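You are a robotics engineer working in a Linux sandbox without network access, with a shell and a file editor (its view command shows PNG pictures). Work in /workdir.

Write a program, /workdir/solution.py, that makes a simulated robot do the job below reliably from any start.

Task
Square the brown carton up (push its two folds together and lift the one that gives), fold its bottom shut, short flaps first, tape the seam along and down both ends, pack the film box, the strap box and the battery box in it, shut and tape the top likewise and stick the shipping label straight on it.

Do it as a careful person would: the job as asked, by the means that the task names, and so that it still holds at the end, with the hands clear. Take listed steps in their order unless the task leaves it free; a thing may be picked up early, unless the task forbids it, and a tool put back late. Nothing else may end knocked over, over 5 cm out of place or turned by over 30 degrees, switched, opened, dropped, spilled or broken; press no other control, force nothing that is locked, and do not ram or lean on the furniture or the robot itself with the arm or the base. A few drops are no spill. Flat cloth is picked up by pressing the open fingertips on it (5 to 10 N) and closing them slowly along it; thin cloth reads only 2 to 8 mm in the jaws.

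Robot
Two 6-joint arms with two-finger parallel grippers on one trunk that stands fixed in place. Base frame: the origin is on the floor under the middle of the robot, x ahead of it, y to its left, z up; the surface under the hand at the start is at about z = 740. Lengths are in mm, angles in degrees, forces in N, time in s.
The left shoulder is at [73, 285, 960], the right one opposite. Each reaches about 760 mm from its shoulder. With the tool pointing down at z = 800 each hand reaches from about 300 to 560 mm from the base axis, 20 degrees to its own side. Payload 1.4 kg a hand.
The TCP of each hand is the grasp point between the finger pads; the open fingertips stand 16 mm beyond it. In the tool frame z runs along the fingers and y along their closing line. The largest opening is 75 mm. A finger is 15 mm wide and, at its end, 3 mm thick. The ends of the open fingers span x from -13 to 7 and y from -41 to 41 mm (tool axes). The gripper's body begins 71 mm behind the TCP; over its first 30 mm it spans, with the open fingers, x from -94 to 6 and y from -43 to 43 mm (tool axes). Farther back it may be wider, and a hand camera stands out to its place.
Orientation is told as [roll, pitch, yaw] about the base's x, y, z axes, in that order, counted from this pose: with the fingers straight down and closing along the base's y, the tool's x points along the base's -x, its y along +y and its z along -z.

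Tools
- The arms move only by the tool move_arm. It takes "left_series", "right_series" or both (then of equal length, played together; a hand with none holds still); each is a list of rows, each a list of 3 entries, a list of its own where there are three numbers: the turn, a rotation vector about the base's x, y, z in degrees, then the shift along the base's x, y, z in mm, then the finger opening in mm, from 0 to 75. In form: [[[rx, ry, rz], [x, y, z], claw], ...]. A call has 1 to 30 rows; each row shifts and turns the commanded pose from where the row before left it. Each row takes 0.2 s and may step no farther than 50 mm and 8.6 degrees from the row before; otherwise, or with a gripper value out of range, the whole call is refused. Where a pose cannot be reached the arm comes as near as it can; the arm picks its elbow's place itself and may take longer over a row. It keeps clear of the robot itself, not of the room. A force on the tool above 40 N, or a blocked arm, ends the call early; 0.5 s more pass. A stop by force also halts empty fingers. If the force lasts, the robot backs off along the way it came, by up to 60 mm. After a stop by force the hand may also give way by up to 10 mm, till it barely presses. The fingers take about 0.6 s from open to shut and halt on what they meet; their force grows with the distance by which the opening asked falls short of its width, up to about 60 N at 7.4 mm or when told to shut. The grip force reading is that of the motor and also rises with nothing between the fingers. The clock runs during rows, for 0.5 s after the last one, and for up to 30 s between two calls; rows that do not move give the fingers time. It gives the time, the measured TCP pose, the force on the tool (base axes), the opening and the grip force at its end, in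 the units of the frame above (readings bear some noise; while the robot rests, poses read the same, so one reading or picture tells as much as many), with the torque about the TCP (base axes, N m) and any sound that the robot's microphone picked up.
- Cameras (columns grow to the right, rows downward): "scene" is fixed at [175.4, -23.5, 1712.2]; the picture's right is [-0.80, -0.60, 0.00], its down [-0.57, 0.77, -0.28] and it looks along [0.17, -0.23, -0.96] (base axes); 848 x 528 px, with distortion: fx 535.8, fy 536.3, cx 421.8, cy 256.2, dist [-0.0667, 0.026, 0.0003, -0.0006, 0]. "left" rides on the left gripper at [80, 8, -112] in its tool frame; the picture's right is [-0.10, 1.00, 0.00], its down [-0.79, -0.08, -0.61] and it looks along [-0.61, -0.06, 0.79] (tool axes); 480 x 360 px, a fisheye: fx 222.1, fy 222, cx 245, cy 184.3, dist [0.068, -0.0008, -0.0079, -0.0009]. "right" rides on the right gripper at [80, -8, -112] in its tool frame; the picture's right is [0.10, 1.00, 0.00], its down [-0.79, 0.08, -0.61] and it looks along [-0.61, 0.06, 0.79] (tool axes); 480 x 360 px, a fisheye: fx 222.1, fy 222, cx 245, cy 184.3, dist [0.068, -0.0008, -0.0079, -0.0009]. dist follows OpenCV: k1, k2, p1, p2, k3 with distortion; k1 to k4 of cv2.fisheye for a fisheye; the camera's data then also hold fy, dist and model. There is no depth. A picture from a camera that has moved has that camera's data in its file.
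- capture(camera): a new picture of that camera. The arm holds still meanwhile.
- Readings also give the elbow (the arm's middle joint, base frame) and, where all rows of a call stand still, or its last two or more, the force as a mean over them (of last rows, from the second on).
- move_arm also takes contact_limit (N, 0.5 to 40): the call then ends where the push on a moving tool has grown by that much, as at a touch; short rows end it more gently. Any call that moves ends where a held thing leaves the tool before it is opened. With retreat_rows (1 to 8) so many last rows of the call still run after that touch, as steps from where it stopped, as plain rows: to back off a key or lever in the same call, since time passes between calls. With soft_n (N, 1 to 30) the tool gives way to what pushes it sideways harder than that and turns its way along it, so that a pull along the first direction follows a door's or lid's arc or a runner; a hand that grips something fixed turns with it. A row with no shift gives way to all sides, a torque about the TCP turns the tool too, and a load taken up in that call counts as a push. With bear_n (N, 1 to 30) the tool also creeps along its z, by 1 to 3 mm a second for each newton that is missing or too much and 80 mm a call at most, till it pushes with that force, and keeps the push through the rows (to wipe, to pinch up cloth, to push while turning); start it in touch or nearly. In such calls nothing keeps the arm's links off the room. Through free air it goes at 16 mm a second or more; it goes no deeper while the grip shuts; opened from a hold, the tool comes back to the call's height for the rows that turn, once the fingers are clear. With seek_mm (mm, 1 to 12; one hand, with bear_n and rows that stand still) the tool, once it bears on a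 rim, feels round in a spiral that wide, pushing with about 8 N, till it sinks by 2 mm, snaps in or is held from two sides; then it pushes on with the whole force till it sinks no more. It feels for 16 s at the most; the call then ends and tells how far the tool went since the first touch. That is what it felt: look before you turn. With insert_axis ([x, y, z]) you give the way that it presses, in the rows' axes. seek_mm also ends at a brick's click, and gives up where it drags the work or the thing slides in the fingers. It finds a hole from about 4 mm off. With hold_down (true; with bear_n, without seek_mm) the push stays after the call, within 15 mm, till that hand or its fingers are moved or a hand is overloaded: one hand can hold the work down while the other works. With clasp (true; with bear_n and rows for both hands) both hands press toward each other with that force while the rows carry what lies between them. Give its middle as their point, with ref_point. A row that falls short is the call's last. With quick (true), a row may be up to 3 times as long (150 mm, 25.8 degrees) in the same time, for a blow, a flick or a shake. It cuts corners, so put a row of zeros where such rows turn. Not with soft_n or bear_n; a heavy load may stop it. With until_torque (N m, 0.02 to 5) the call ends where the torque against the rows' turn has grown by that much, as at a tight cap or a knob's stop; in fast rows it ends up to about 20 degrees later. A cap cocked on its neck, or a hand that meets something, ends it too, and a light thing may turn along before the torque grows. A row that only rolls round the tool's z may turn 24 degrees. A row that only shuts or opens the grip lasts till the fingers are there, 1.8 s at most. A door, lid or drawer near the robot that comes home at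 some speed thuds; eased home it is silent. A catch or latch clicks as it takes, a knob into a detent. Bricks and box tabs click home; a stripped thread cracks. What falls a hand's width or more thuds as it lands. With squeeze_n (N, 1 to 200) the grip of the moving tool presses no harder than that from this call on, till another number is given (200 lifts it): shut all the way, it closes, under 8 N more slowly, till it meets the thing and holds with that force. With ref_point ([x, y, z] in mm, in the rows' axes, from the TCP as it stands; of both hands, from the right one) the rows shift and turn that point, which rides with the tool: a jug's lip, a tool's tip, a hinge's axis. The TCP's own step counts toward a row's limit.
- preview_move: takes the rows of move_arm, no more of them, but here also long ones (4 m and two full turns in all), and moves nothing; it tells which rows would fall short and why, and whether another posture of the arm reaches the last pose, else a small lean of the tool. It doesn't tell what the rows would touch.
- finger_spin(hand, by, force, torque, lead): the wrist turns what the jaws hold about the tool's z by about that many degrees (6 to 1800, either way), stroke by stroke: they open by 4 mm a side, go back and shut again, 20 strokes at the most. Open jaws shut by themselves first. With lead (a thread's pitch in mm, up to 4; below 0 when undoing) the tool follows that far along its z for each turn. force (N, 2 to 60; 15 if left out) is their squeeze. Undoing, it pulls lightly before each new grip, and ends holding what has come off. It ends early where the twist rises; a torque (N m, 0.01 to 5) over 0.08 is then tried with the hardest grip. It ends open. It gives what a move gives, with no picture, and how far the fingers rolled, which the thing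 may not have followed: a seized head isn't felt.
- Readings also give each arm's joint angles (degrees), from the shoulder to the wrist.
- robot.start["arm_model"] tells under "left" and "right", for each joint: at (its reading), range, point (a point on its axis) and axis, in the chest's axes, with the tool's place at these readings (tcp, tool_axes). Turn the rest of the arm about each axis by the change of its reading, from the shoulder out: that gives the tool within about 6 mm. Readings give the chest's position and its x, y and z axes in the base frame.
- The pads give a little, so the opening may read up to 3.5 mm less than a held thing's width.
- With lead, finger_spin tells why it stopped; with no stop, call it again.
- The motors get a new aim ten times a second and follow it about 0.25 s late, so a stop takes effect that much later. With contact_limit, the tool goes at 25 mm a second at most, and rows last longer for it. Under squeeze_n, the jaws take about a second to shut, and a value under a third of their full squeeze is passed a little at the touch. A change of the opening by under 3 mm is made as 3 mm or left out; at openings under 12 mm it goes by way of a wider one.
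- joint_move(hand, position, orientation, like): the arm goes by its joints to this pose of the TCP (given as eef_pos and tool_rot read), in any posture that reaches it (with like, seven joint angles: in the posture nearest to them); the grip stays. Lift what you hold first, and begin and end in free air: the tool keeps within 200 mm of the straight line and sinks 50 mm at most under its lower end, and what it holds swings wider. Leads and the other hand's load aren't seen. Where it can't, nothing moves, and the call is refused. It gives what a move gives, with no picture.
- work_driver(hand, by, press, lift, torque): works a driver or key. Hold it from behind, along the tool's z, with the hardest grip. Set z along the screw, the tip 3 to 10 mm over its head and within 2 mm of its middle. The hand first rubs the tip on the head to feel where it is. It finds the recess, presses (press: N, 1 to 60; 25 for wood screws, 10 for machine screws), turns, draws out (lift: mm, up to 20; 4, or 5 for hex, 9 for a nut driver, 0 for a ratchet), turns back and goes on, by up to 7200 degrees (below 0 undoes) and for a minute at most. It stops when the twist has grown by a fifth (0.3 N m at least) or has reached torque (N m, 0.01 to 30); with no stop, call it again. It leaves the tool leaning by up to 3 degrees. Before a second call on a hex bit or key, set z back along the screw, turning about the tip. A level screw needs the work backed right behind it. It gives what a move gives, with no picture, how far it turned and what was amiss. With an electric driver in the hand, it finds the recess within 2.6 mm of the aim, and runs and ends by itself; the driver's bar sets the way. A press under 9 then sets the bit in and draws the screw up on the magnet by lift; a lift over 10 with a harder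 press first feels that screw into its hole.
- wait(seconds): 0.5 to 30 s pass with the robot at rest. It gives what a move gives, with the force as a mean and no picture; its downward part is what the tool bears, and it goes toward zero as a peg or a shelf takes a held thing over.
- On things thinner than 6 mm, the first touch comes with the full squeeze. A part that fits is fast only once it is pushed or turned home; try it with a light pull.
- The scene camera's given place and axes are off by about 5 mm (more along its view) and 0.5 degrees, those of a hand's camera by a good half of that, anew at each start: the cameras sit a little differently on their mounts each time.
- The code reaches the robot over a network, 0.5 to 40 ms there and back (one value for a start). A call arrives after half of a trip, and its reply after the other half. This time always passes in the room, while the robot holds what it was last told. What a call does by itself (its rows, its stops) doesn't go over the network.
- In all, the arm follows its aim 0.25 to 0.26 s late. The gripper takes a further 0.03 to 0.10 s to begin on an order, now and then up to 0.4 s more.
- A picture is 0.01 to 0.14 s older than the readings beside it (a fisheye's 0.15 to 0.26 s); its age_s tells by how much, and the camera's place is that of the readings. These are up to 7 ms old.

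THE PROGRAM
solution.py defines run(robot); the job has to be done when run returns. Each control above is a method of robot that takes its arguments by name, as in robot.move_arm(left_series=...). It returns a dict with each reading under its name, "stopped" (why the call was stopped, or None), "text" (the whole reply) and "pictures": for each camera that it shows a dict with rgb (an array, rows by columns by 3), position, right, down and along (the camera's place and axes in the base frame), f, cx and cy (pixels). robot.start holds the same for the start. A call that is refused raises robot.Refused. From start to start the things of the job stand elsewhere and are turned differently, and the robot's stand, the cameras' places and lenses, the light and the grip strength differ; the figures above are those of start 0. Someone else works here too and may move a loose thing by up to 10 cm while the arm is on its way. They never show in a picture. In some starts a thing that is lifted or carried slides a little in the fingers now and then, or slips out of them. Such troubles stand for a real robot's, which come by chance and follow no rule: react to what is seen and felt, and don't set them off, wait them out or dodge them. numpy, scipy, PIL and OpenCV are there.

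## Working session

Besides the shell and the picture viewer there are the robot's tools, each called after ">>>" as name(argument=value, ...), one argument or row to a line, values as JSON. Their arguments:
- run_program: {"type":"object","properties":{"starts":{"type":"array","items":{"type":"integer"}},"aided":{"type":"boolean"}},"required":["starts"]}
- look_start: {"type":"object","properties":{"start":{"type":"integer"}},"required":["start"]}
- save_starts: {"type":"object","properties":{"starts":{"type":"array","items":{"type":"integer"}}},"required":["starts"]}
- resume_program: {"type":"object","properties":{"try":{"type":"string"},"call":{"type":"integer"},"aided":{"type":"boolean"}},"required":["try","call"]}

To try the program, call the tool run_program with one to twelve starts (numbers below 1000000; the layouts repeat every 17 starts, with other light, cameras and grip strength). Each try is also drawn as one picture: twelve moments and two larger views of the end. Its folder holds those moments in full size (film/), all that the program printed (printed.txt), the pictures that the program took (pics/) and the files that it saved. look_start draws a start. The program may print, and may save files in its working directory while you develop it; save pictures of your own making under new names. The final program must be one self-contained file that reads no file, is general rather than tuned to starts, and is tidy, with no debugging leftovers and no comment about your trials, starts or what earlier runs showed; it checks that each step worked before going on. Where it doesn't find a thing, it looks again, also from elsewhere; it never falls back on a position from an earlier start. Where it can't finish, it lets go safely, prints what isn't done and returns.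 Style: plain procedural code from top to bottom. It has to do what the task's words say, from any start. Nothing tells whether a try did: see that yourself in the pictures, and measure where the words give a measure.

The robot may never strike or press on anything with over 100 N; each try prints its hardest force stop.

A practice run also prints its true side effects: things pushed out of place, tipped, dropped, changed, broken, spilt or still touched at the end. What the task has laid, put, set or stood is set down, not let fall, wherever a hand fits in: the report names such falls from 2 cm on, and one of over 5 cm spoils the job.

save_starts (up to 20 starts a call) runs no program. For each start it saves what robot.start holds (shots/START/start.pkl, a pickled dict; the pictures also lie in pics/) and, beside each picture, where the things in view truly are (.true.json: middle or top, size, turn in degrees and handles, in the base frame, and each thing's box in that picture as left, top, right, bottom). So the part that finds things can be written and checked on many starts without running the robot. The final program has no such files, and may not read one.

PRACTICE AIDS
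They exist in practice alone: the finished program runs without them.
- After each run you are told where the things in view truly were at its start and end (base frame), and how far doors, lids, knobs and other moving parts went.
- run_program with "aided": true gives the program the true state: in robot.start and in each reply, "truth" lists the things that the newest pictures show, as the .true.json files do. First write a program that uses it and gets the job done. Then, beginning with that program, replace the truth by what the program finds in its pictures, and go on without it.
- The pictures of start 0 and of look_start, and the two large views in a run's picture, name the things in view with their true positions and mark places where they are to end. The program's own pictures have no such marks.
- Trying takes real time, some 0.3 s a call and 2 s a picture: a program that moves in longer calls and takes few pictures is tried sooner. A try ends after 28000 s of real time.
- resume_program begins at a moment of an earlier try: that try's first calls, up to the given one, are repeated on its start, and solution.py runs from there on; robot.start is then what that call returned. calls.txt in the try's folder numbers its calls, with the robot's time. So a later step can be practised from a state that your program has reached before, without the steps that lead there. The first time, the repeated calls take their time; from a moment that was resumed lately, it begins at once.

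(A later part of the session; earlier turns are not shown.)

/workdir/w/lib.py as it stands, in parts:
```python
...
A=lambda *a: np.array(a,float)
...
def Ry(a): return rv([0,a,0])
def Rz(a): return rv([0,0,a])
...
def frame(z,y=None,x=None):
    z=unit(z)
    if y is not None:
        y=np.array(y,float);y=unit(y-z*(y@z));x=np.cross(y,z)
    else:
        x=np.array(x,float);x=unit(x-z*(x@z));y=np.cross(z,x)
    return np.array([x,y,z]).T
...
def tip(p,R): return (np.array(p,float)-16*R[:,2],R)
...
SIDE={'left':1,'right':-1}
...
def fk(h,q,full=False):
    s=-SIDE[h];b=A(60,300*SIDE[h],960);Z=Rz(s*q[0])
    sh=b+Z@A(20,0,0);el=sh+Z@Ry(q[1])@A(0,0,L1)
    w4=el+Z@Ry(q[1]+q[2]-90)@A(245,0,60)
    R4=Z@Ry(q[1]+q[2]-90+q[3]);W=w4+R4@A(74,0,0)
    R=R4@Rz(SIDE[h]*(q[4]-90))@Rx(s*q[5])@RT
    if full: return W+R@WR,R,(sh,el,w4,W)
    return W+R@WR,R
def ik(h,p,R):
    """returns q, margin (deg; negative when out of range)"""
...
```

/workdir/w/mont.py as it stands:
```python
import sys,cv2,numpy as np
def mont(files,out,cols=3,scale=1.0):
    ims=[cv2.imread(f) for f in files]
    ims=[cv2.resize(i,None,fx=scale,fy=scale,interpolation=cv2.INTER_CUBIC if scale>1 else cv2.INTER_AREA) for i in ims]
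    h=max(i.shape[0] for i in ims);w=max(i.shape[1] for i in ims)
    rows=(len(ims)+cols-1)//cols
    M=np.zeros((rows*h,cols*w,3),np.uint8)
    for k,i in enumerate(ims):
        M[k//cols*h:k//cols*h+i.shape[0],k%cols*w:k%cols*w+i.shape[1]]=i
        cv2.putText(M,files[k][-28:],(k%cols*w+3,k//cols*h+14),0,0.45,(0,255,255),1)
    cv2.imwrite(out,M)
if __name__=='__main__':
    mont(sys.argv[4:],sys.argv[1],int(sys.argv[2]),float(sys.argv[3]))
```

View /workdir/w/a.png

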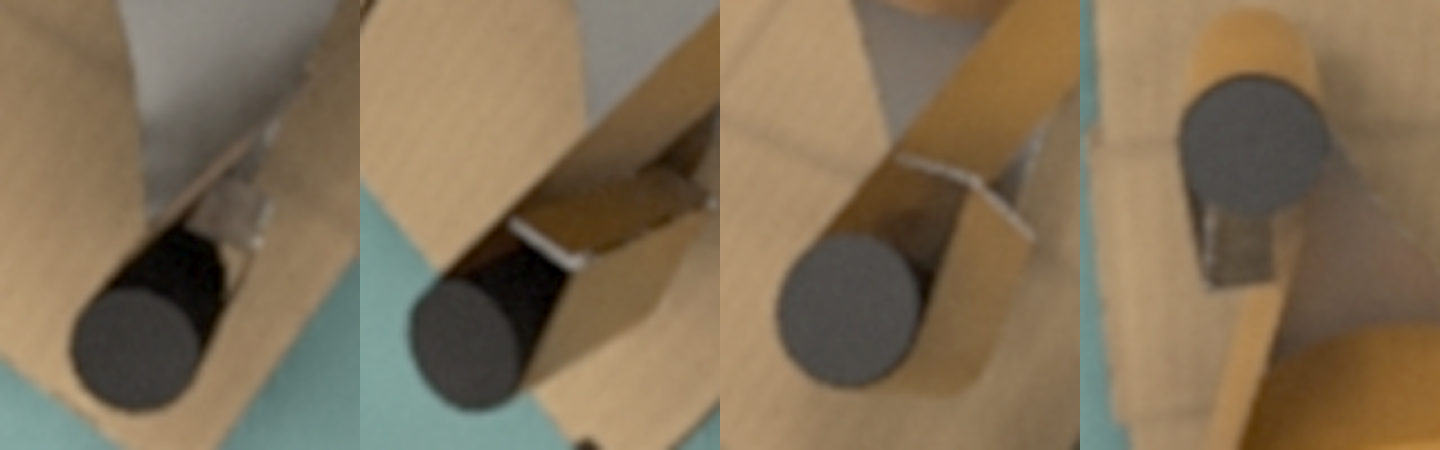

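```bash
cd /workdir
cat > w/t4.py <<'E'
import sys; sys.path.insert(0,'/workdir/w')
from lib import *
def gunpose(roller,t,psi,al,rev,ug=193):
    up=A(0,0,1);s,c=np.sin(np.radians(psi)),np.cos(np.radians(psi))
    u=-(c*t+s*up);v=-s*t+c*up;w=np.cross(u,v)
    z=-w*np.cos(np.radians(al))+u*np.sin(np.radians(al))
    return roller-ug*u+31*v,frame(z,x=u if rev else -u)
def marg(cx,cy,phi,al,rev,hs=(843,917)):
    t=Rz(phi)@A(1,0,0);m=99
    for h in hs:
        for s,dz,ps in [(-122,-50,(110,130)),(-122,10,(105,)),(0,12,(40,60,80)),(122,10,(15,0,-15)),(122,-50,(15,0,-15)),(122,-50,(35,))]:
            m=min(m,max(ik('right',*gunpose(A(cx,cy,h+dz)+s*t,t,p,al,rev))[1] for p in ps))
            if m<-5: return m
    return m
if __name__=='__main__':
  for rev,al in [(1,0),(1,20),(1,40),(0,0),(0,25),(0,50)]:
    print('rev',rev,'al',al)
    for cx in (350,420,490,560):
        row=''
        for cy in (50,-50,-150,-250,-350):
            ok=[phi for phi in range(0,360,15) if marg(cx,cy,phi,al,rev)>3]
            row+=f"  {cy}:"+(f"{min(ok)}..{max(ok)}" if ok else '-')
        print(cx,row)
E
python3 w/t4.py
```

```text
rev 1 al 0
350   50:120..150  -50:105..120  -150:105..105  -250:90..90  -350:75..75
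420   50:120..135  -50:105..120  -150:90..105  -250:75..90  -350:60..75
490   50:120..135  -50:105..120  -150:90..105  -250:75..105  -350:60..90
560   50:120..135  -50:105..135  -150:90..120  -250:90..105  -350:75..90
rev 1 al 20
350   50:135..165  -50:120..150  -150:105..150  -250:90..135  -350:75..120
420   50:135..150  -50:120..150  -150:105..135  -250:90..120  -350:75..105
490   50:135..135  -50:120..135  -150:105..135  -250:90..120  -350:75..105
560   50:-  -50:120..120  -150:105..120  -250:90..105  -350:75..90
rev 1 al 40
350   50:-  -50:-  -150:-  -250:-  -350:-
420   50:-  -50:-  -150:-  -250:-  -350:-
490   50:-  -50:-  -150:-  -250:-  -350:90..90
560   50:-  -50:-  -150:-  -250:-  -350:-
rev 0 al 0
350   50:-  -50:-  -150:-  -250:-  -350:-
420   50:-  -50:-  -150:-  -250:-  -350:-
490   50:-  -50:-  -150:-  -250:-  -350:-
560   50:-  -50:-  -150:-  -250:-  -350:-
rev 0 al 25
350   50:-  -50:-  -150:-  -250:-  -350:-
420   50:-  -50:-  -150:-  -250:-  -350:-
490   50:-  -50:-  -150:-  -250:-  -350:-
560   50:-  -50:-  -150:-  -250:-  -350:-
rev 0 al 50
350   50:-  -50:-  -150:-  -250:-  -350:-
420   50:-  -50:-  -150:-  -250:-  -350:-
490   50:-  -50:-  -150:-  -250:-  -350:-
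560   50:-  -50:-  -150:-  -250:-  -350:-
```

```bash
cd /workdir; ls; cat w/lib.py; cat w/last.sh; cat solution.py
```

```text
pics
runs
shots
solution.py
start0
w
import numpy as np, cv2, pickle, time
from scipy.spatial.transform import Rotation as Rot, Slerp
np.set_printoptions(precision=1,suppress=True,linewidth=200)
R0=np.diag([-1.,1,-1])
A=lambda *a: np.array(a,float)
def rv(v): return Rot.from_rotvec(np.radians(v)).as_matrix()
def Rx(a): return rv([a,0,0])
def Ry(a): return rv([0,a,0])
def Rz(a): return rv([0,0,a])
def rvec(R): return np.degrees(Rot.from_matrix(R).as_rotvec())
def rpy2R(a): return Rot.from_euler('xyz',a,degrees=True).as_matrix()@R0
def R2rpy(R): return Rot.from_matrix(R@R0).as_euler('xyz',degrees=True)
def unit(v): v=np.array(v,float); return v/np.linalg.norm(v)
def frame(z,y=None,x=None):
    z=unit(z)
    if y is not None:
        y=np.array(y,float);y=unit(y-z*(y@z));x=np.cross(y,z)
    else:
        x=np.array(x,float);x=unit(x-z*(x@z));y=np.cross(z,x)
    return np.array([x,y,z]).T
class G: pass
H=('left','right')
def init(robot):
    import sys;sys.stdout=open('log.txt','w',buffering=1)
    G.robot=robot;G.r=robot.start;G.cmd={};G.claw={};G.n=0
    for h in H:
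        G.cmd[h]=pose(h);G.claw[h]=float(np.clip(G.r[h+'_width'],0,75))
    import os
    if os.path.exists(key()): G.cmd,G.claw,G.mem=pickle.load(open(key(),'rb'));print('restored')
def key(): return '/workdir/w/st/%s_%s_%s.pkl'%(round(G.r['time'],1),G.r['left_eef_pos'][0],G.r['right_eef_pos'][1])
G.mem={}
def save(): pickle.dump((G.cmd,G.claw,G.mem),open(key(),'wb'))
def pose(h): return np.array(G.r[h+'_eef_pos']),rpy2R(G.r[h+'_tool_rot'])
def force(h): return np.array(G.r[h+'_wrist_force'])
def q6(h): return np.array(G.r[h+'_joint angles'])[[0,1,3,4,5,6]]
def I(v): return '['+' '.join(str(int(round(x))) for x in v)+']'
def tip(p,R): return (np.array(p,float)-16*R[:,2],R)
def show(h,tag=''):
    p,R=pose(h);c,C=G.cmd[h]
    print(f"{tag} t={G.r['time']:.1f} {h[0]} tip{I(p+16*R[:,2])} err{I(p-c)} {I(rvec(R@C.T))} F{I(force(h))} f{felt(h)} w{G.r[h+'_width']} q{I(q6(h))}",G.r['stopped'] or '')
def extra():
    return [l for l in G.r['text'].split('\n') if not l.startswith(('left_','right_','chest','time','left joints','right joints'))]

# ---------------- kinematics
SIDE={'left':1,'right':-1}
QLO=A(-148,-88,2,-88,2,-118);QHI=A(173,118,175,88,178,118)
WR=A(44,0,166.3);L1=264.;L2=np.hypot(245,60);B2=np.degrees(np.arctan2(60,245))
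RT=np.array([[0,0,1.],[0,1,0],[-1,0,0]])
def fk(h,q,full=False):
    s=-SIDE[h];b=A(60,300*SIDE[h],960);Z=Rz(s*q[0])
    sh=b+Z@A(20,0,0);el=sh+Z@Ry(q[1])@A(0,0,L1)
    w4=el+Z@Ry(q[1]+q[2]-90)@A(245,0,60)
    R4=Z@Ry(q[1]+q[2]-90+q[3]);W=w4+R4@A(74,0,0)
    R=R4@Rz(SIDE[h]*(q[4]-90))@Rx(s*q[5])@RT
    if full: return W+R@WR,R,(sh,el,w4,W)
    return W+R@WR,R
def ik(h,p,R):
    """returns q, margin (deg; negative when out of range)"""
    s=-SIDE[h];W=p-R@WR-A(60,300*SIDE[h],960)
    a=np.degrees(np.arctan2(W[1],W[0]));Rl=Rz(-a)@R;d=Rl[:,2]
    ph=np.degrees(np.arcsin(np.clip(d[1],-1,1)));th=np.degrees(np.arctan2(-d[2],d[0]))
    if th<-120: th+=360
    u=np.hypot(W[0],W[1])-20-74*np.cos(np.radians(th));v=W[2]+74*np.sin(np.radians(th))
    D=np.hypot(u,v);c=(L1**2+L2**2-D*D)/(2*L1*L2)
    g=np.degrees(np.arccos(np.clip(c,-1,1)))
    al=np.degrees(np.arccos(np.clip((L1**2+D*D-L2**2)/(2*L1*D),-1,1)))
    q2=np.degrees(np.arctan2(u,v))-al;q3=180-g+B2
    M=(Ry(th)@Rz(ph)).T@Rl@RT.T
    q=A(s*a,q2,q3,th-(q2+q3-90),90+SIDE[h]*ph,s*np.degrees(np.arctan2(M[2,1],M[1,1])))
    return q,min((q-QLO).min(),(QHI-q).min(),(L1+L2-D)*0.8)

# ---------------- motion
def steps(p0,R0_,p1,R1,v,w):
    return max(1,int(np.ceil(max(np.linalg.norm(p1-p0)/v,np.linalg.norm(rvec(R1@R0_.T))/w)-1e-6)))
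def line(p0,R0_,p1,R1,n):
    t=rvec(R1@R0_.T)
    return [(p0+(p1-p0)*k/n,rv(t*k/n)@R0_) for k in range(1,n+1)]
def play(paths,claws=None,**kw):
    """paths: hand -> list of (p,R[,claw]) absolute poses, one per row"""
    claws=claws or {}
    n=max(len(v) for v in paths.values())
    for h in claws: G.claw[h]=claws[h]
    for h in paths: paths[h]=list(paths[h])+[paths[h][-1]]*(n-len(paths[h]))
    for i in range(0,n,30):
        args={};seq={}
        for h,P in paths.items():
            p,R=G.cmd[h];rows=[];seq[h]=[(p,R)]
            for w in P[i:i+30]:
                if len(w)>2: G.claw[h]=w[2]
                rows.append([rvec(w[1]@R.T).tolist(),(w[0]-p).tolist(),float(G.claw[h])]);p,R=w[0],w[1];seq[h].append((p,R))
            args[h+'_series']=rows
        G.r=G.robot.move_arm(**args,**kw);G.n+=1
        st=G.r['stopped']
        for h in paths: G.cmd[h]=seq[h][-1]
        if st:
            print('STOP',st)
            import re
            m=re.search(r'row (\d+)',st);k=int(m.group(1)) if m else len(seq[h])-1
            for h in paths:
                k=min(k,len(seq[h])-1);a,b=seq[h][k-1],seq[h][k];d=b[0]-a[0];p,R=pose(h)
                if np.linalg.norm(d)>1e-3:
                    t=(p-a[0])@d/(d@d);G.cmd[h]=(a[0]+t*d,rv(rvec(b[1]@a[1].T)*np.clip(t,0,1))@a[1])
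                else: G.cmd[h]=a
            save();return False
        save()
        e=extra()
        if e:
            print('NOTE',e)
            if 'out of reach' in G.r['text'] or 'short by' in G.r['text']:
                for h in paths: G.cmd[h]=pose(h)
                return False
    return True
def go(v=30,w=6,hold=0,claws=None,kw={},**T):
    """T: hand=[(p,R),...] waypoints, same count for both hands"""
    T={h:([x] if isinstance(x,tuple) else x) for h,x in T.items()}
    cur={h:G.cmd[h] for h in T};paths={h:[] for h in T}
    for k in range(max(len(x) for x in T.values())):
        nx={}
        for h in T:
            p,R=T[h][min(k,len(T[h])-1)][:2]
            nx[h]=(cur[h][0] if p is None else np.array(p,float),cur[h][1] if R is None else R)
            q,m=ik(h,*nx[h])
            if m<0: print('UNREACH',h,nx[h][0],q,round(m,1))
        n=max(steps(*cur[h],*nx[h],v,w) for h in T)
        for h in T: paths[h]+=line(*cur[h],*nx[h],n)
        cur=nx
    for h in T: paths[h]+=[paths[h][-1]]*hold
    return play(paths,claws,**kw)
def goj(v=40,w=8,claws=None,**T):
    paths={}
    qs={h:(ik(h,*G.cmd[h])[0],ik(h,np.array(T[h][0],float),T[h][1])) for h in T}
    for h in T:
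        if qs[h][1][1]<0: print('UNREACH',h,T[h][0],qs[h][1])
    n=1
    while True:
        ok=True
        for h in T:
            a,b=qs[h][0],qs[h][1][0]
            P=[fk(h,a+(b-a)*k/n) for k in range(1,n)]+[(np.array(T[h][0],float),T[h][1])]
            ok&=all(steps(*x,*y,v,w)==1 for x,y in zip([G.cmd[h]]+P,P));paths[h]=P
        if ok or n>120: break
        n+=1
    return play(paths,claws)
def grip(n=2,kw={},**T): return play({h:[G.cmd[h]]*n for h in T},T,**kw)
def shift(h,d,v=20,**k): return go(v=v,**{h:(G.cmd[h][0]+np.array(d,float),None)},**k)
def snap(cam='scene',name=None):
    r=G.robot.capture(camera=cam);G.n+=1;pic=r['pictures'][cam];G.truth={t['name']:t for t in r.get('truth',[])}
    if name: cv2.imwrite(name+'.png',pic['rgb'][:,:,::-1]);pickle.dump(r,open(name+'.pkl','wb'))
    return pic
def truth(*keys):
    for n,t in sorted(G.truth.items()):
        if any(k in n for k in keys): print('   ',n.replace('brown carton','C'),*[f'{k[0]}={t[k]}' for k in('centre','yaw','tilt','now','foot_top_z') if k in t])

# ---------------- cameras
def project(pic,P):
    P=np.asarray(P,float);C=(P-pic['position'])@np.array([pic['right'],pic['down'],pic['along']]).T
    x,y,z=C[...,0],C[...,1],C[...,2];k=pic['dist']
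    if pic['model']=='fisheye':
        r=np.hypot(x,y)+1e-9;t=np.arctan2(r,z);t2=t*t
        s=t*(1+t2*(k[0]+t2*(k[1]+t2*(k[2]+t2*k[3]))))/r;u,v=x*s,y*s
    else:
        x=x/z;y=y/z;r2=x*x+y*y;s=1+r2*(k[0]+r2*(k[1]+r2*k[4]))
        u=x*s+2*k[2]*x*y+k[3]*(r2+2*x*x);v=y*s+k[2]*(r2+2*y*y)+2*k[3]*x*y
    return np.stack([pic['f']*u+pic['cx'],pic['fy']*v+pic['cy']],-1)
def rays(pic,uv):
    uv=np.asarray(uv,float);sh=uv.shape[:-1];uv=uv.reshape(-1,2)
    x=(uv[:,0]-pic['cx'])/pic['f'];y=(uv[:,1]-pic['cy'])/pic['fy'];k=np.array(pic['dist'],float)
    if pic['model']=='fisheye':
        rd=np.hypot(x,y)+1e-9;t=rd.copy()
        for _ in range(12): t2=t*t;t=rd/(1+t2*(k[0]+t2*(k[1]+t2*(k[2]+t2*k[3]))))
        d=np.stack([x/rd*np.sin(t),y/rd*np.sin(t),np.cos(t)],-1)
    else:
        n=cv2.undistortPoints(np.stack([x,y],-1)[:,None],np.eye(3),k)[:,0];d=np.c_[n,np.ones(len(n))]
    d=d@np.array([pic['right'],pic['down'],pic['along']]);d/=np.linalg.norm(d,axis=1)[:,None]
    return d.reshape(*sh,3)
def onplane(pic,uv,z):
    d=rays(pic,uv);c=np.array(pic['position']);return c+d*((z-c[2])/d[...,2])[...,None]
def topview(pic,z,x0,x1,y0,y1,s=1.):
    X,Y=np.meshgrid(np.arange(x1,x0,-s),np.arange(y1,y0,-s),indexing='ij')
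    uv=project(pic,np.stack([X,Y,np.full(X.shape,float(z))],-1)).astype(np.float32)
    return cv2.remap(pic['rgb'],uv[...,0],uv[...,1],cv2.INTER_CUBIC)
def loadpic(base):
    import json
    p=json.load(open(base+'.json'));p={k:(np.array(v) if isinstance(v,list) else v) for k,v in p.items()}
    p['rgb']=cv2.imread(base+'.png')[:,:,::-1].copy();return p
def crop(pic,c,r,name,s=1.5):
    u,v=project(pic,c);k=int(r*pic['f']/np.linalg.norm(np.array(c)-pic['position']))
    im=cv2.getRectSubPix(np.ascontiguousarray(pic['rgb'][:,:,::-1]),(2*k,2*k),(float(u),float(v)))
    cv2.imwrite(name+'.png',cv2.resize(im,(400,400),interpolation=cv2.INTER_CUBIC))
def shot(name,c=None,r=250,keys=(),cam='scene'):
    G.k=getattr(G,'k',0)+1;name=f's{G.k:02d}_{name}'
    pic=snap(cam)
    if cam=='scene': crop(pic,c if c is not None else G.look,r,name)
    else: cv2.imwrite(name+'.png',cv2.resize(pic['rgb'][:,:,::-1],(400,300),interpolation=cv2.INTER_AREA))
    if keys: print(name);truth(*keys)
    return pic
def ang():
    s=''
    for n,t in sorted(G.truth.items()):
        if 'now' in t and (abs(t['now'])>1): s+=' '+''.join(w[:2] for w in n.split()[2:])+f"={t['now']:.0f}"
    t=G.truth.get('brown carton')
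    print('   ang',s,(t['centre'],t['yaw'],t['tilt']) if t else '')
def jac(h,q):
    p,R=fk(h,q);J=np.zeros((6,6))
    for i in range(6):
        d=np.zeros(6);d[i]=0.01;p2,R2=fk(h,q+d)
        J[:3,i]=(p2-p)/np.radians(0.01)/1000;J[3:,i]=rvec(R2@R.T)/0.01
    return J
KP=A(80,80,80,10,10,10)
def push(h,p,R,F,at=A(0,0,16)):
    """commanded pose under which the tool, standing at p,R, presses with F (N) at the tool point at"""
    q,m=ik(h,p,R);F=np.array(F,float)
    return fk(h,q+np.degrees(jac(h,q).T@np.r_[F,np.cross(R@at/1000,F)]/KP))
def felt(h,at=A(0,0,16)):
    """force that the tool exerts, from the joints' lag"""
    q=q6(h);tau=np.radians(ik(h,*G.cmd[h])[0]-q)*KP;J=jac(h,q);r=pose(h)[1]@at/1000
    Jp=J[:3]+np.cross(J[3:].T,r).T;w=1/A(1.2,1.4,1.4,.2,.2,.2)
    return np.linalg.lstsq(Jp.T*w[:,None],tau*w,rcond=None)[0]
def settle(h,p,R,n=2,**k):
    """correct the command until the reading is at p,R"""
    qd=ik(h,np.array(p,float),R)[0]
    for i in range(n):
        qc=ik(h,*G.cmd[h])[0];go(**{h:fk(h,qc+qd-q6(h))},hold=1,**k)
def campose(h,c,target,up):
    """tool pose that puts the hand camera at c, with target 20 deg above the picture's middle"""
    s=SIDE[h];al=unit([-0.61,-0.06*s,0.79]);dn=unit([-0.79,-0.08*s,-0.61]);v=unit(al*np.cos(.35)-dn*np.sin(.35))
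    R=frame(np.array(target,float)-c,x=up)@frame(v,x=[1,0,0]).T
    return np.array(c,float)-R@A(80,8*s,-112),R
#!/bin/bash
# usage: last.sh [cols scale glob...]
d=$(ls -d /workdir/runs/* | tail -1); echo $d; cut -c1-${W:-230} $d/log.txt | tail -${N:-80}
if [ -n "$1" ]; then c=$1; s=$2; shift 2; cd $d; python3 /workdir/w/mont.py /workdir/w/a.png $c $s $(ls $@); fi
import sys; sys.path.insert(0,'/workdir/w')
from lib import *
def run(robot):
    init(robot)
    t={t['name']:t for t in robot.start['truth']}['red tape gun']
    Z=Rz(t['yaw']);c=A(*t['centre']);G.look=A(400,-200,900)
    W=lambda x,y,z: c+Z@A(x,y,z)
    R=Z@R0
    goj(right=(W(-60,-13,80),R),left=(A(300,200,980),rpy2R([0,-20,0])))
    go(v=15,right=(W(-60,-13,-3),R),hold=1);settle('right',W(-60,-13,-3),R,1)
    grip(right=0,n=5)
    shift('right',[0,0,150],v=15,hold=2)
    R=rpy2R([0,0,80]);P=A(400,-200,860)
    goj(right=(P+A(0,0,30),R));settle('right',P,R);show('right')
    tg=P+R@A(-190,-30,0)
    for i,(c,up) in enumerate([(A(-10,25,130),[-1,0,0]),(A(-90,40,90),[0,1,1]),(A(0,110,80),[0,0,1]),(A(70,70,90),[0,1,1])]):
        best=None
        for a in range(0,360,15):
            u=rv(unit(c)*a)@np.cross(c,[1,0.1,0.2]);p,Rl=campose('left',tg+c,tg,u);q,m=ik('left',p,Rl)
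            if m>5 and (best is None or p[1]>best[0]): best=(p[1],p,Rl)
        if best is None: continue
        print(best[1],R2rpy(best[2]))
        goj(left=(A(300,200,980),rpy2R([0,-20,0])));goj(left=best[1:]);show('left');snap('left',f'v{i}')
```

View /workdir/start0/pics/000_scene.png

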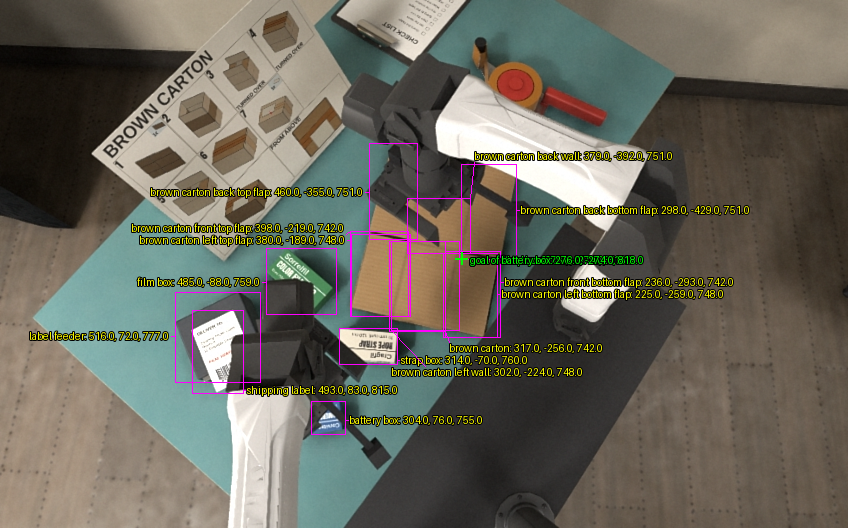

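```bash
cd /workdir; python3 - <<'E'
import json,glob
for s in range(17):
    T={}
    for f in glob.glob(f'shots/{s}/pics/*.true.json'):
        d=json.load(open(f))
        for t in (d if isinstance(d,list) else d.get('things',d)): T[t['name']]=t
    if s==11:
        for n,t in T.items(): print(t)
    g=lambda k:[ (list(map(int,t.get('centre',t.get('top',[])))),int(t.get('yaw',0))) for n,t in T.items() if n==k or (k in n and k!='brown carton')][:1]
    j=json.load(open(glob.glob(f'shots/{s}/pics/*scene.json')[0]))
    print(s,'C',g('brown carton'),'gun',g('tape gun'),'cam',[int(x) for x in j['position']])
E
ls runs; cat w/t4.py
```

```text
0 C [([317, -256, 742], -66)] gun [] cam [175, -23, 1712]
1 C [([489, -273, 742], -110)] gun [] cam [253, 57, 1846]
2 C [([450, -255, 742], -90)] gun [] cam [91, -20, 2188]
3 C [([458, -169, 742], -97)] gun [] cam [222, 170, 1813]
4 C [([429, -92, 742], -87)] gun [] cam [242, -132, 1752]
5 C [([360, -220, 742], -78)] gun [([414, -616, 769], 10)] cam [156, 129, 1797]
6 C [] gun [([414, -616, 769], 10)] cam [247, -268, 1757]
7 C [([391, -138, 742], -86)] gun [] cam [263, -337, 1723]
8 C [([475, -157, 742], -91)] gun [] cam [238, 82, 1825]
9 C [([290, -83, 742], -90)] gun [] cam [10, 116, 1713]
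10 C [([546, -250, 742], -102)] gun [] cam [367, 110, 1869]
{'name': 'brown carton', 'centre': [438.0, -129.0, 742.0], 'size': [220.0, 101.0, 4.0], 'yaw': -58.0, 'tilt': 0, 'foot_top_z': [740.0, 743.0], 'box': [143, 117, 192, 162]}
{'name': 'film box', 'centre': [347.0, 106.0, 759.0], 'size': [114.0, 56.0, 38.0], 'yaw': 178.0, 'tilt': 0, 'foot_top_z': [740.0, 778.0], 'box': [223, 72, 271, 156]}
{'name': 'brown carton inside', 'top': [400.0, -152.0, 818.0], 'size': [208.0, 138.0], 'yaw': -58.0}
{'name': 'strap box', 'centre': [571.0, 90.0, 760.0], 'size': [100.0, 50.0, 40.0], 'yaw': -21.0, 'tilt': 0, 'foot_top_z': [740.0, 780.0], 'box': [236, 194, 274, 243]}
{'name': 'battery box', 'centre': [434.0, 312.0, 755.0], 'size': [76.0, 48.0, 30.0], 'yaw': 160.0, 'tilt': 0, 'foot_top_z': [740.0, 770.0], 'box': [349, 128, 400, 180]}
{'name': 'shipping label', 'centre': [570.0, 236.0, 815.0], 'size': [76.0, 114.0, 0.0], 'yaw': -67.0, 'tilt': 0, 'foot_top_z': [814.0, 816.0], 'box': [302, 223, 314, 243]}
{'name': 'brown carton left bottom flap', 'centre': [348.0, -144.0, 748.0], 'handles': [[335.0, -180.0, 749.0]], 'moves': 'turns', 'axis': [0.53, -0.85, 0.03], 'pivot': [380.0, -124.0, 748.0], 'now': 0.0, 'shut_open': [90.0, 0.0], 'box': [77, 87, 148, 171]}
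{'name': 'brown carton front bottom flap', 'centre': [363.0, -176.0, 742.0], 'handles': [[319.0, -161.0, 742.0]], 'moves': 'turns', 'axis': [-0.53, 0.85, 0.0], 'pivot': [395.0, -156.0, 742.0], 'now': 0.0, 'shut_open': [90.0, 0.0], 'box': [75, 84, 148, 170]}
{'name': 'brown carton left wall', 'centre': [420.0, -99.0, 748.0], 'moves': 'turns', 'axis': [-0.85, -0.53, 0.0], 'pivot': [459.0, -163.0, 749.0], 'now': 2.0, 'shut_open': [90.0, 0.0], 'box': [107, 119, 190, 199]}
{'name': 'brown carton back bottom flap', 'centre': [442.0, -303.0, 751.0], 'handles': [[436.0, -349.0, 751.0]], 'moves': 'turns', 'axis': [0.53, -0.85, 0.0], 'pivot': [475.0, -283.0, 751.0], 'now': 0.0, 'shut_open': [90.0, 0.0], 'box': [52, 143, 105, 214]}
{'name': 'brown carton back wall', 'centre': [518.0, -256.0, 751.0], 'moves': 'turns', 'axis': [-0.85, -0.53, 0.0], 'pivot': [576.0, -349.0, 749.0], 'now': 178.0, 'shut_open': [90.0, 0.0], 'box': [74, 168, 146, 237]}
{'name': 'brown carton left top flap', 'centre': [492.0, -54.0, 748.0], 'handles': [[517.0, -38.0, 748.0]], 'moves': 'turns', 'axis': [-0.53, 0.85, -0.03], 'pivot': [459.0, -74.0, 748.0], 'now': 0.0, 'shut_open': [90.0, 0.0], 'box': [143, 160, 217, 206]}
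{'name': 'brown carton front top flap', 'centre': [514.0, -82.0, 742.0], 'handles': [[539.0, -66.0, 742.0]], 'moves': 'turns', 'axis': [0.53, -0.85, 0.0], 'pivot': [481.0, -102.0, 742.0], 'now': 0.0, 'shut_open': [90.0, 0.0], 'box': [144, 161, 218, 207]}
{'name': 'brown carton back top flap', 'centre': [593.0, -209.0, 751.0], 'handles': [[618.0, -193.0, 751.0]], 'moves': 'turns', 'axis': [-0.53, 0.85, 0.0], 'pivot': [561.0, -229.0, 751.0], 'now': 0.0, 'shut_open': [90.0, 0.0], 'box': [104, 200, 153, 245]}
{'name': 'label feeder', 'centre': [594.0, 246.0, 777.0], 'size': [120.0, 118.0, 75.0], 'yaw': -67.0, 'tilt': 0, 'foot_top_z': [740.0, 815.0], 'box': [292, 191, 348, 261]}
{'name': 'red tape gun', 'centre': [464.0, -516.0, 769.0], 'size': [307.0, 125.0, 58.0], 'yaw': 10.0, 'tilt': 0, 'foot_top_z': [740.0, 798.0], 'handles': [[375.0, -549.0, 769.0]], 'box': [-12, 147, 62, 245]}
11 C [([438, -129, 742], -58)] gun [([464, -516, 769], 10)] cam [322, -11, 1780]
12 C [([387, -297, 742], -107)] gun [] cam [33, -463, 2073]
13 C [([575, -266, 742], -114)] gun [] cam [266, 218, 1814]
14 C [([274, -119, 742], -89)] gun [] cam [81, 34, 1734]
15 C [] gun [] cam [379, -664, 1486]
16 C [] gun [] cam [10, -10, 2083]
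002_start6
003_start6
004_start6
005_start6
006_start15
007_start15
008_start15
009_start15
010_start15
011_start11
012_start11
import sys; sys.path.insert(0,'/workdir/w')
from lib import *
def gunpose(roller,t,psi,al,rev,ug=193):
    up=A(0,0,1);s,c=np.sin(np.radians(psi)),np.cos(np.radians(psi))
    u=-(c*t+s*up);v=-s*t+c*up;w=np.cross(u,v)
    z=-w*np.cos(np.radians(al))+u*np.sin(np.radians(al))
    return roller-ug*u+31*v,frame(z,x=u if rev else -u)
def marg(cx,cy,phi,al,rev,hs=(843,917)):
    t=Rz(phi)@A(1,0,0);m=99
    for h in hs:
        for s,dz,ps in [(-122,-50,(110,130)),(-122,10,(105,)),(0,12,(40,60,80)),(122,10,(15,0,-15)),(122,-50,(15,0,-15)),(122,-50,(35,))]:
            m=min(m,max(ik('right',*gunpose(A(cx,cy,h+dz)+s*t,t,p,al,rev))[1] for p in ps))
            if m<-5: return m
    return m
if __name__=='__main__':
  for rev,al in [(1,0),(1,20),(1,40),(0,0),(0,25),(0,50)]:
    print('rev',rev,'al',al)
    for cx in (350,420,490,560):
        row=''
        for cy in (50,-50,-150,-250,-350):
            ok=[phi for phi in range(0,360,15) if marg(cx,cy,phi,al,rev)>3]
            row+=f"  {cy}:"+(f"{min(ok)}..{max(ok)}" if ok else '-')
        print(cx,row)
```

```bash
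cd /workdir; ls runs/010_start15 w; cat runs/010_start15/solution.py 2>/dev/null; cat runs/010_start15/log.txt | cut -c1-200
```

```text
runs/010_start15:
calls.txt
film
film.png
log.txt
pics
printed.txt
s01_a2.png
s02_a2.png
s03_a8.png
s04_a14.png
s05_a25.png
s06_a45.png
s07_a70.png
s08_a90.png
s09_rel.png
s10_rel.png
s11_a90.png
s12_a105.png
s13_rel.png
solution.py

w:
__pycache__
a.png
b.png
kin.py
last.sh
lib.py
mont.py
st
stiff.pkl
t1.py
t2.py
t3.py
t4.py
import sys; sys.path.insert(0,'/workdir/w')
from lib import *
def run(robot):
    init(robot)
    t={t['name']:t for t in robot.start['truth']}['brown carton inside']
    Z=Rz(t['yaw']+90);c=A(*t['top'][:2],740)+Z@A(45,0,0);G.look=c+A(0,-60,60)
    W=lambda x,y,z: c+Z@A(x,y,z)
    RL=Z@rpy2R([-12,-15,0]);RR=Z@rpy2R([12,-15,0])
    goj(left=tip(W(0,125,60),RL),right=tip(W(0,-275,60),RR),claws=dict(left=0,right=0))
    go(v=15,left=tip(W(0,122,-8),RL),right=tip(W(0,-272,-8),RR),hold=2)
    show('left');show('right')
    def both(a,F,tl=-12,tr=12,v=6,dl=0):
        r=np.radians(a);RL=Z@rpy2R([tl,-15,0]);RR=Z@rpy2R([tr,-15,0])
        go(v=v,w=3,left=push('left',*tip(W(0,113-F*.35+dl,1),RL),Z@A(0,-F,-5)),right=push('right',*tip(W(0,-113-150*np.cos(r)+F*.35,150*np.sin(r)-4),RR),Z@A(0,F,0)),hold=1)
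        show('left');show('right');shot(f'a{a}');ang()
    both(2,5);both(2,18,v=10);both(8,18);both(14,16);both(25,6);both(45,2,-25);both(70,1,-45,20,dl=5);both(90,1,-50,25,dl=10)
    shift('right',[0,-50,0],hold=3);shot('rel');ang()
    robot.wait(seconds=10);shot('rel');ang()
    both(90,1,-50,25,dl=10);both(105,1,-55,25,dl=10)
    shift('right',[0,-80,0],hold=3);shot('rel');ang()
 t=4.4 l tip[537 25 749] err[8 3 17] [0 -1 1] F[0 0 2] f[ 0.8 -2.  -4.7] w0.0 q[26 67 51 43 84 18] 
 t=4.4 r tip[473 -373 743] err[5 -6 11] [-1 -1 -1] F[0 -1 3] f[ 1.6  1.4 -5.8] w0.0 q[-15 42 100 23 77 -6] 
 t=6.5 l tip[524 6 741] err[15 17 15] [2 -3 1] F[-10 9 4] f[-0.9 -3.8 -4.7] w0.0 q[28 68 51 43 82 18] 
 t=6.5 r tip[473 -352 743] err[3 -23 -1] [-3 -1 -1] F[1 -6 0] f[ 0.6  3.6 -0.8] w0.0 q[-13 42 100 23 75 -4] 
   ang  bawa=178 lewa=2 riwa=2 
 t=9.3 l tip[522 1 743] err[39 97 -13] [15 -4 7] F[-8 23 4] f[ -3.  -16.3  -5. ] w0.0 q[29 68 51 43 82 18] 
 t=9.3 r tip[475 -348 744] err[9 -89 -15] [-17 -2 -5] F[-2 -19 0] f[ 2.6 16.2 -1.1] w0.0 q[-13 42 100 23 74 -4] 
   ang  bawa=178 lewa=2 riwa=2 
 t=10.6 l tip[522 1 743] err[39 97 -13] [15 -4 7] F[-8 24 5] f[ -3.  -16.3  -5. ] w0.0 q[29 68 51 43 82 18] 
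 t=10.6 r tip[475 -348 748] err[8 -90 -27] [-17 -1 -5] F[0 -19 -4] f[ 0.5 15.2  4.8] w0.0 q[-13 42 100 23 74 -4] 
   ang  bawa=177 lewa=3 riwa=3 
 t=11.9 l tip[523 2 743] err[34 85 -8] [13 -3 6] F[-9 20 4] f[ -2.3 -14.7  -5.2] w0.0 q[29 68 50 44 82 18] 
 t=11.9 r tip[474 -347 762] err[5 -82 -25] [-15 -1 -5] F[-2 -17 -3] f[ 0.2 13.5  4.8] w0.0 q[-13 40 100 26 75 -4] 
   ang  bawa=171 lewa=9 riwa=9 
 t=15.3 l tip[524 6 741] err[17 24 13] [3 -2 1] F[-3 7 6] f[-0.6 -5.1 -5.1] w0.0 q[28 68 50 44 82 18] 
 t=15.3 r tip[465 -346 784] err[-8 -36 -20] [-6 2 -2] F[-3 -7 -3] f[-0.2  5.2  6. ] w0.0 q[-12 36 99 32 77 -3] 
   ang  bawa=167 lewa=13 riwa=13 
 t=17.4 l tip[525 8 741] err[13 -5 21] [-2 -2 2] F[8 -2 6] f[-0.  -1.1 -4.7] w0.0 q[24 66 58 35 69 17] 
 t=17.4 r tip[471 -340 826] err[-6 -35 -17] [-6 1 -2] F[-1 -7 -3] f[-0.5  5.4  5.5] w0.0 q[-9 32 95 38 82 0] 
   ang  bawa=168 lewa=12 riwa=12 
 t=20.1 l tip[531 28 739] err[14 2 25] [0 -2 2] F[-4 3 6] f[-0.2 -4.1 -4.7] w0.0 q[17 68 61 29 51 11] 
 t=20.1 r tip[482 -311 857] err[-3 -53 -20] [-10 1 -3] F[-2 -10 -2] f[-0.1  9.3  4.6] w0.0 q[-6 30 91 43 81 3] 
   ang  bawa=172 lewa=8 riwa=8 
 t=22.7 l tip[532 34 739] err[14 4 25] [-1 -2 2] F[-9 4 7] f[-0.4 -4.1 -4.8] w0.0 q[15 70 61 28 45 10] 
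 t=22.7 r tip[488 -221 878] err[-5 -16 -9] [-3 2 -1] F[-2 -3 -1] f[0.7 2.9 1. ] w0.0 q[1 30 89 43 70 10] 
   ang  bawa=105 lewa=75 riwa=75 
   ang  bawa=128 lewa=52 riwa=52 
   ang  bawa=128 lewa=52 riwa=52 
 t=37.4 l tip[532 34 739] err[14 4 25] [-1 -2 2] F[-7 3 8] f[-0.3 -4.  -5.1] w0.0 q[15 70 61 28 45 10] 
 t=37.4 r tip[491 -213 885] err[-2 -9 -2] [-1 1 0] F[1 -2 1] f[ 1.   1.6 -0.8] w0.0 q[1 30 88 43 68 11] 
   ang  bawa=105 lewa=75 riwa=75 
 t=39.6 l tip[532 34 739] err[13 4 26] [-1 -1 2] F[-9 5 8] f[-0.2 -4.2 -4.6] w0.0 q[14 72 59 28 40 9] 
 t=39.6 r tip[491 -176 885] err[-8 -10 3] [-1 1 0] F[-8 -4 0] f[ 1.5  2.7 -2.8] w0.0 q[7 30 88 41 70 16] 
   ang  bawa=105 lewa=75 riwa=75 
   ang  bawa=132 lewa=48 riwa=48 
```

```bash
cd /workdir; cat > w/t5.py <<'E'
import sys; sys.path.insert(0,'/workdir/w')
from lib import *
def rng(h,c,yaw,beta,roll):
    Z=Rz(yaw);s=SIDE[h];P=c+Z@A(0,110*s,0)
    ok=[]
    for a in range(-120,125,5):
        z=A(0,-s*np.cos(np.radians(beta)),-np.sin(np.radians(beta)))
        R=Z@Ry(a)@frame(z,x=[-1,0,0])@Rz(roll)
        p,_=tip(P,R);q,m=ik(h,p,R);W=fk(h,q,True)[2][3]
        ok.append(m>4 and (W[0]>190 or W[2]>1000) and W[2]>810)
    best=(0,0,0);i=0
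    while i<len(ok):
        j=i
        while j<len(ok) and ok[j]: j+=1
        if (j-i-1)*5>best[0]: best=((j-i-1)*5,-120+5*i,-120+5*(j-1))
        i=j+1
    return best
for cz in (880,):
  for cx in (350,420,490):
    for cy in (-100,-200):
      for yaw in (-30,0,30):
        s=f'{cx} {cy} {yaw}: '
        for h in H:
            s+=h[0]+' '
            for b in (30,50,70):
                r=max((rng(h,A(cx,cy,cz),yaw,b,ro),ro) for ro in(-90,0,90))
                s+=f'b{b} {r[0][1]}..{r[0][2]}/{r[1]}  '
        print(s)
E
python3 w/t5.py
```

```text
350 -100 -30: l b30 -90..5/-90  b50 -85..10/-90  b70 -80..5/-90  r b30 -25..80/0  b50 -40..65/0  b70 -60..55/0  
350 -100 0: l b30 -75..65/0  b50 -75..45/0  b70 -75..25/0  r b30 -80..35/90  b50 -70..30/90  b70 -60..25/0  
350 -100 30: l b30 -20..80/90  b50 -50..80/0  b70 -60..75/0  r b30 -50..-45/90  b50 -85..0/90  b70 -80..10/90  
350 -200 -30: l b30 -95..10/-90  b50 -85..5/-90  b70 -85..0/-90  r b30 -40..55/0  b50 -45..45/0  b70 -50..40/0  
350 -200 0: l b30 -80..75/0  b50 -85..45/0  b70 -75..15/0  r b30 -80..5/90  b50 -85..20/90  b70 -65..20/90  
350 -200 30: l b30 -20..85/90  b50 -40..90/90  b70 -60..80/0  r b30 0..0/90  b50 -75..-15/90  b70 -85..5/90  
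420 -100 -30: l b30 -95..-15/-90  b50 -90..-5/-90  b70 -85..-5/-90  r b30 -50..75/0  b50 -55..55/0  b70 -80..40/-90  
420 -100 0: l b30 -80..50/0  b50 -75..30/90  b70 -80..15/90  r b30 -85..20/90  b50 -75..20/90  b70 -70..20/90  
420 -100 30: l b30 -70..85/90  b50 -80..80/0  b70 -90..55/90  r b30 0..0/90  b50 -90..-15/90  b70 -85..0/90  
420 -200 -30: l b30 -105..-20/-90  b50 -95..-15/-90  b70 -90..-15/-90  r b30 -70..50/90  b50 -55..40/0  b70 -60..30/0  
420 -200 0: l b30 -90..70/0  b50 -90..20/0  b70 -90..0/90  r b30 -75..-5/90  b50 -80..10/90  b70 -75..15/90  
420 -200 30: l b30 -70..90/90  b50 -65..90/90  b70 -80..65/0  r b30 0..0/90  b50 -80..-35/90  b70 -85..-5/90  
490 -100 -30: l b30 -105..-50/-90  b50 -90..-20/90  b70 -90..-20/-90  r b30 -70..70/0  b50 -75..45/0  b70 -80..30/0  
490 -100 0: l b30 -90..25/0  b50 -80..25/-90  b70 -85..0/90  r b30 -85..10/90  b50 -80..10/90  b70 -75..10/90  
490 -100 30: l b30 -75..90/90  b50 -85..80/90  b70 -90..40/0  r b30 0..0/90  b50 -90..-30/90  b70 -90..-15/90  
490 -200 -30: l b30 -105..-35/90  b50 -110..-35/-90  b70 -100..-30/-90  r b30 -70..50/90  b50 -75..30/0  b70 -70..25/90  
490 -200 0: l b30 -100..20/0  b50 -90..0/90  b70 -95..-15/90  r b30 -75..-15/90  b50 -85..0/90  b70 -80..5/90  
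490 -200 30: l b30 -90..100/90  b50 -95..90/90  b70 -90..20/0  r b30 0..0/90  b50 -80..-50/0  b70 -90..-20/90  
```

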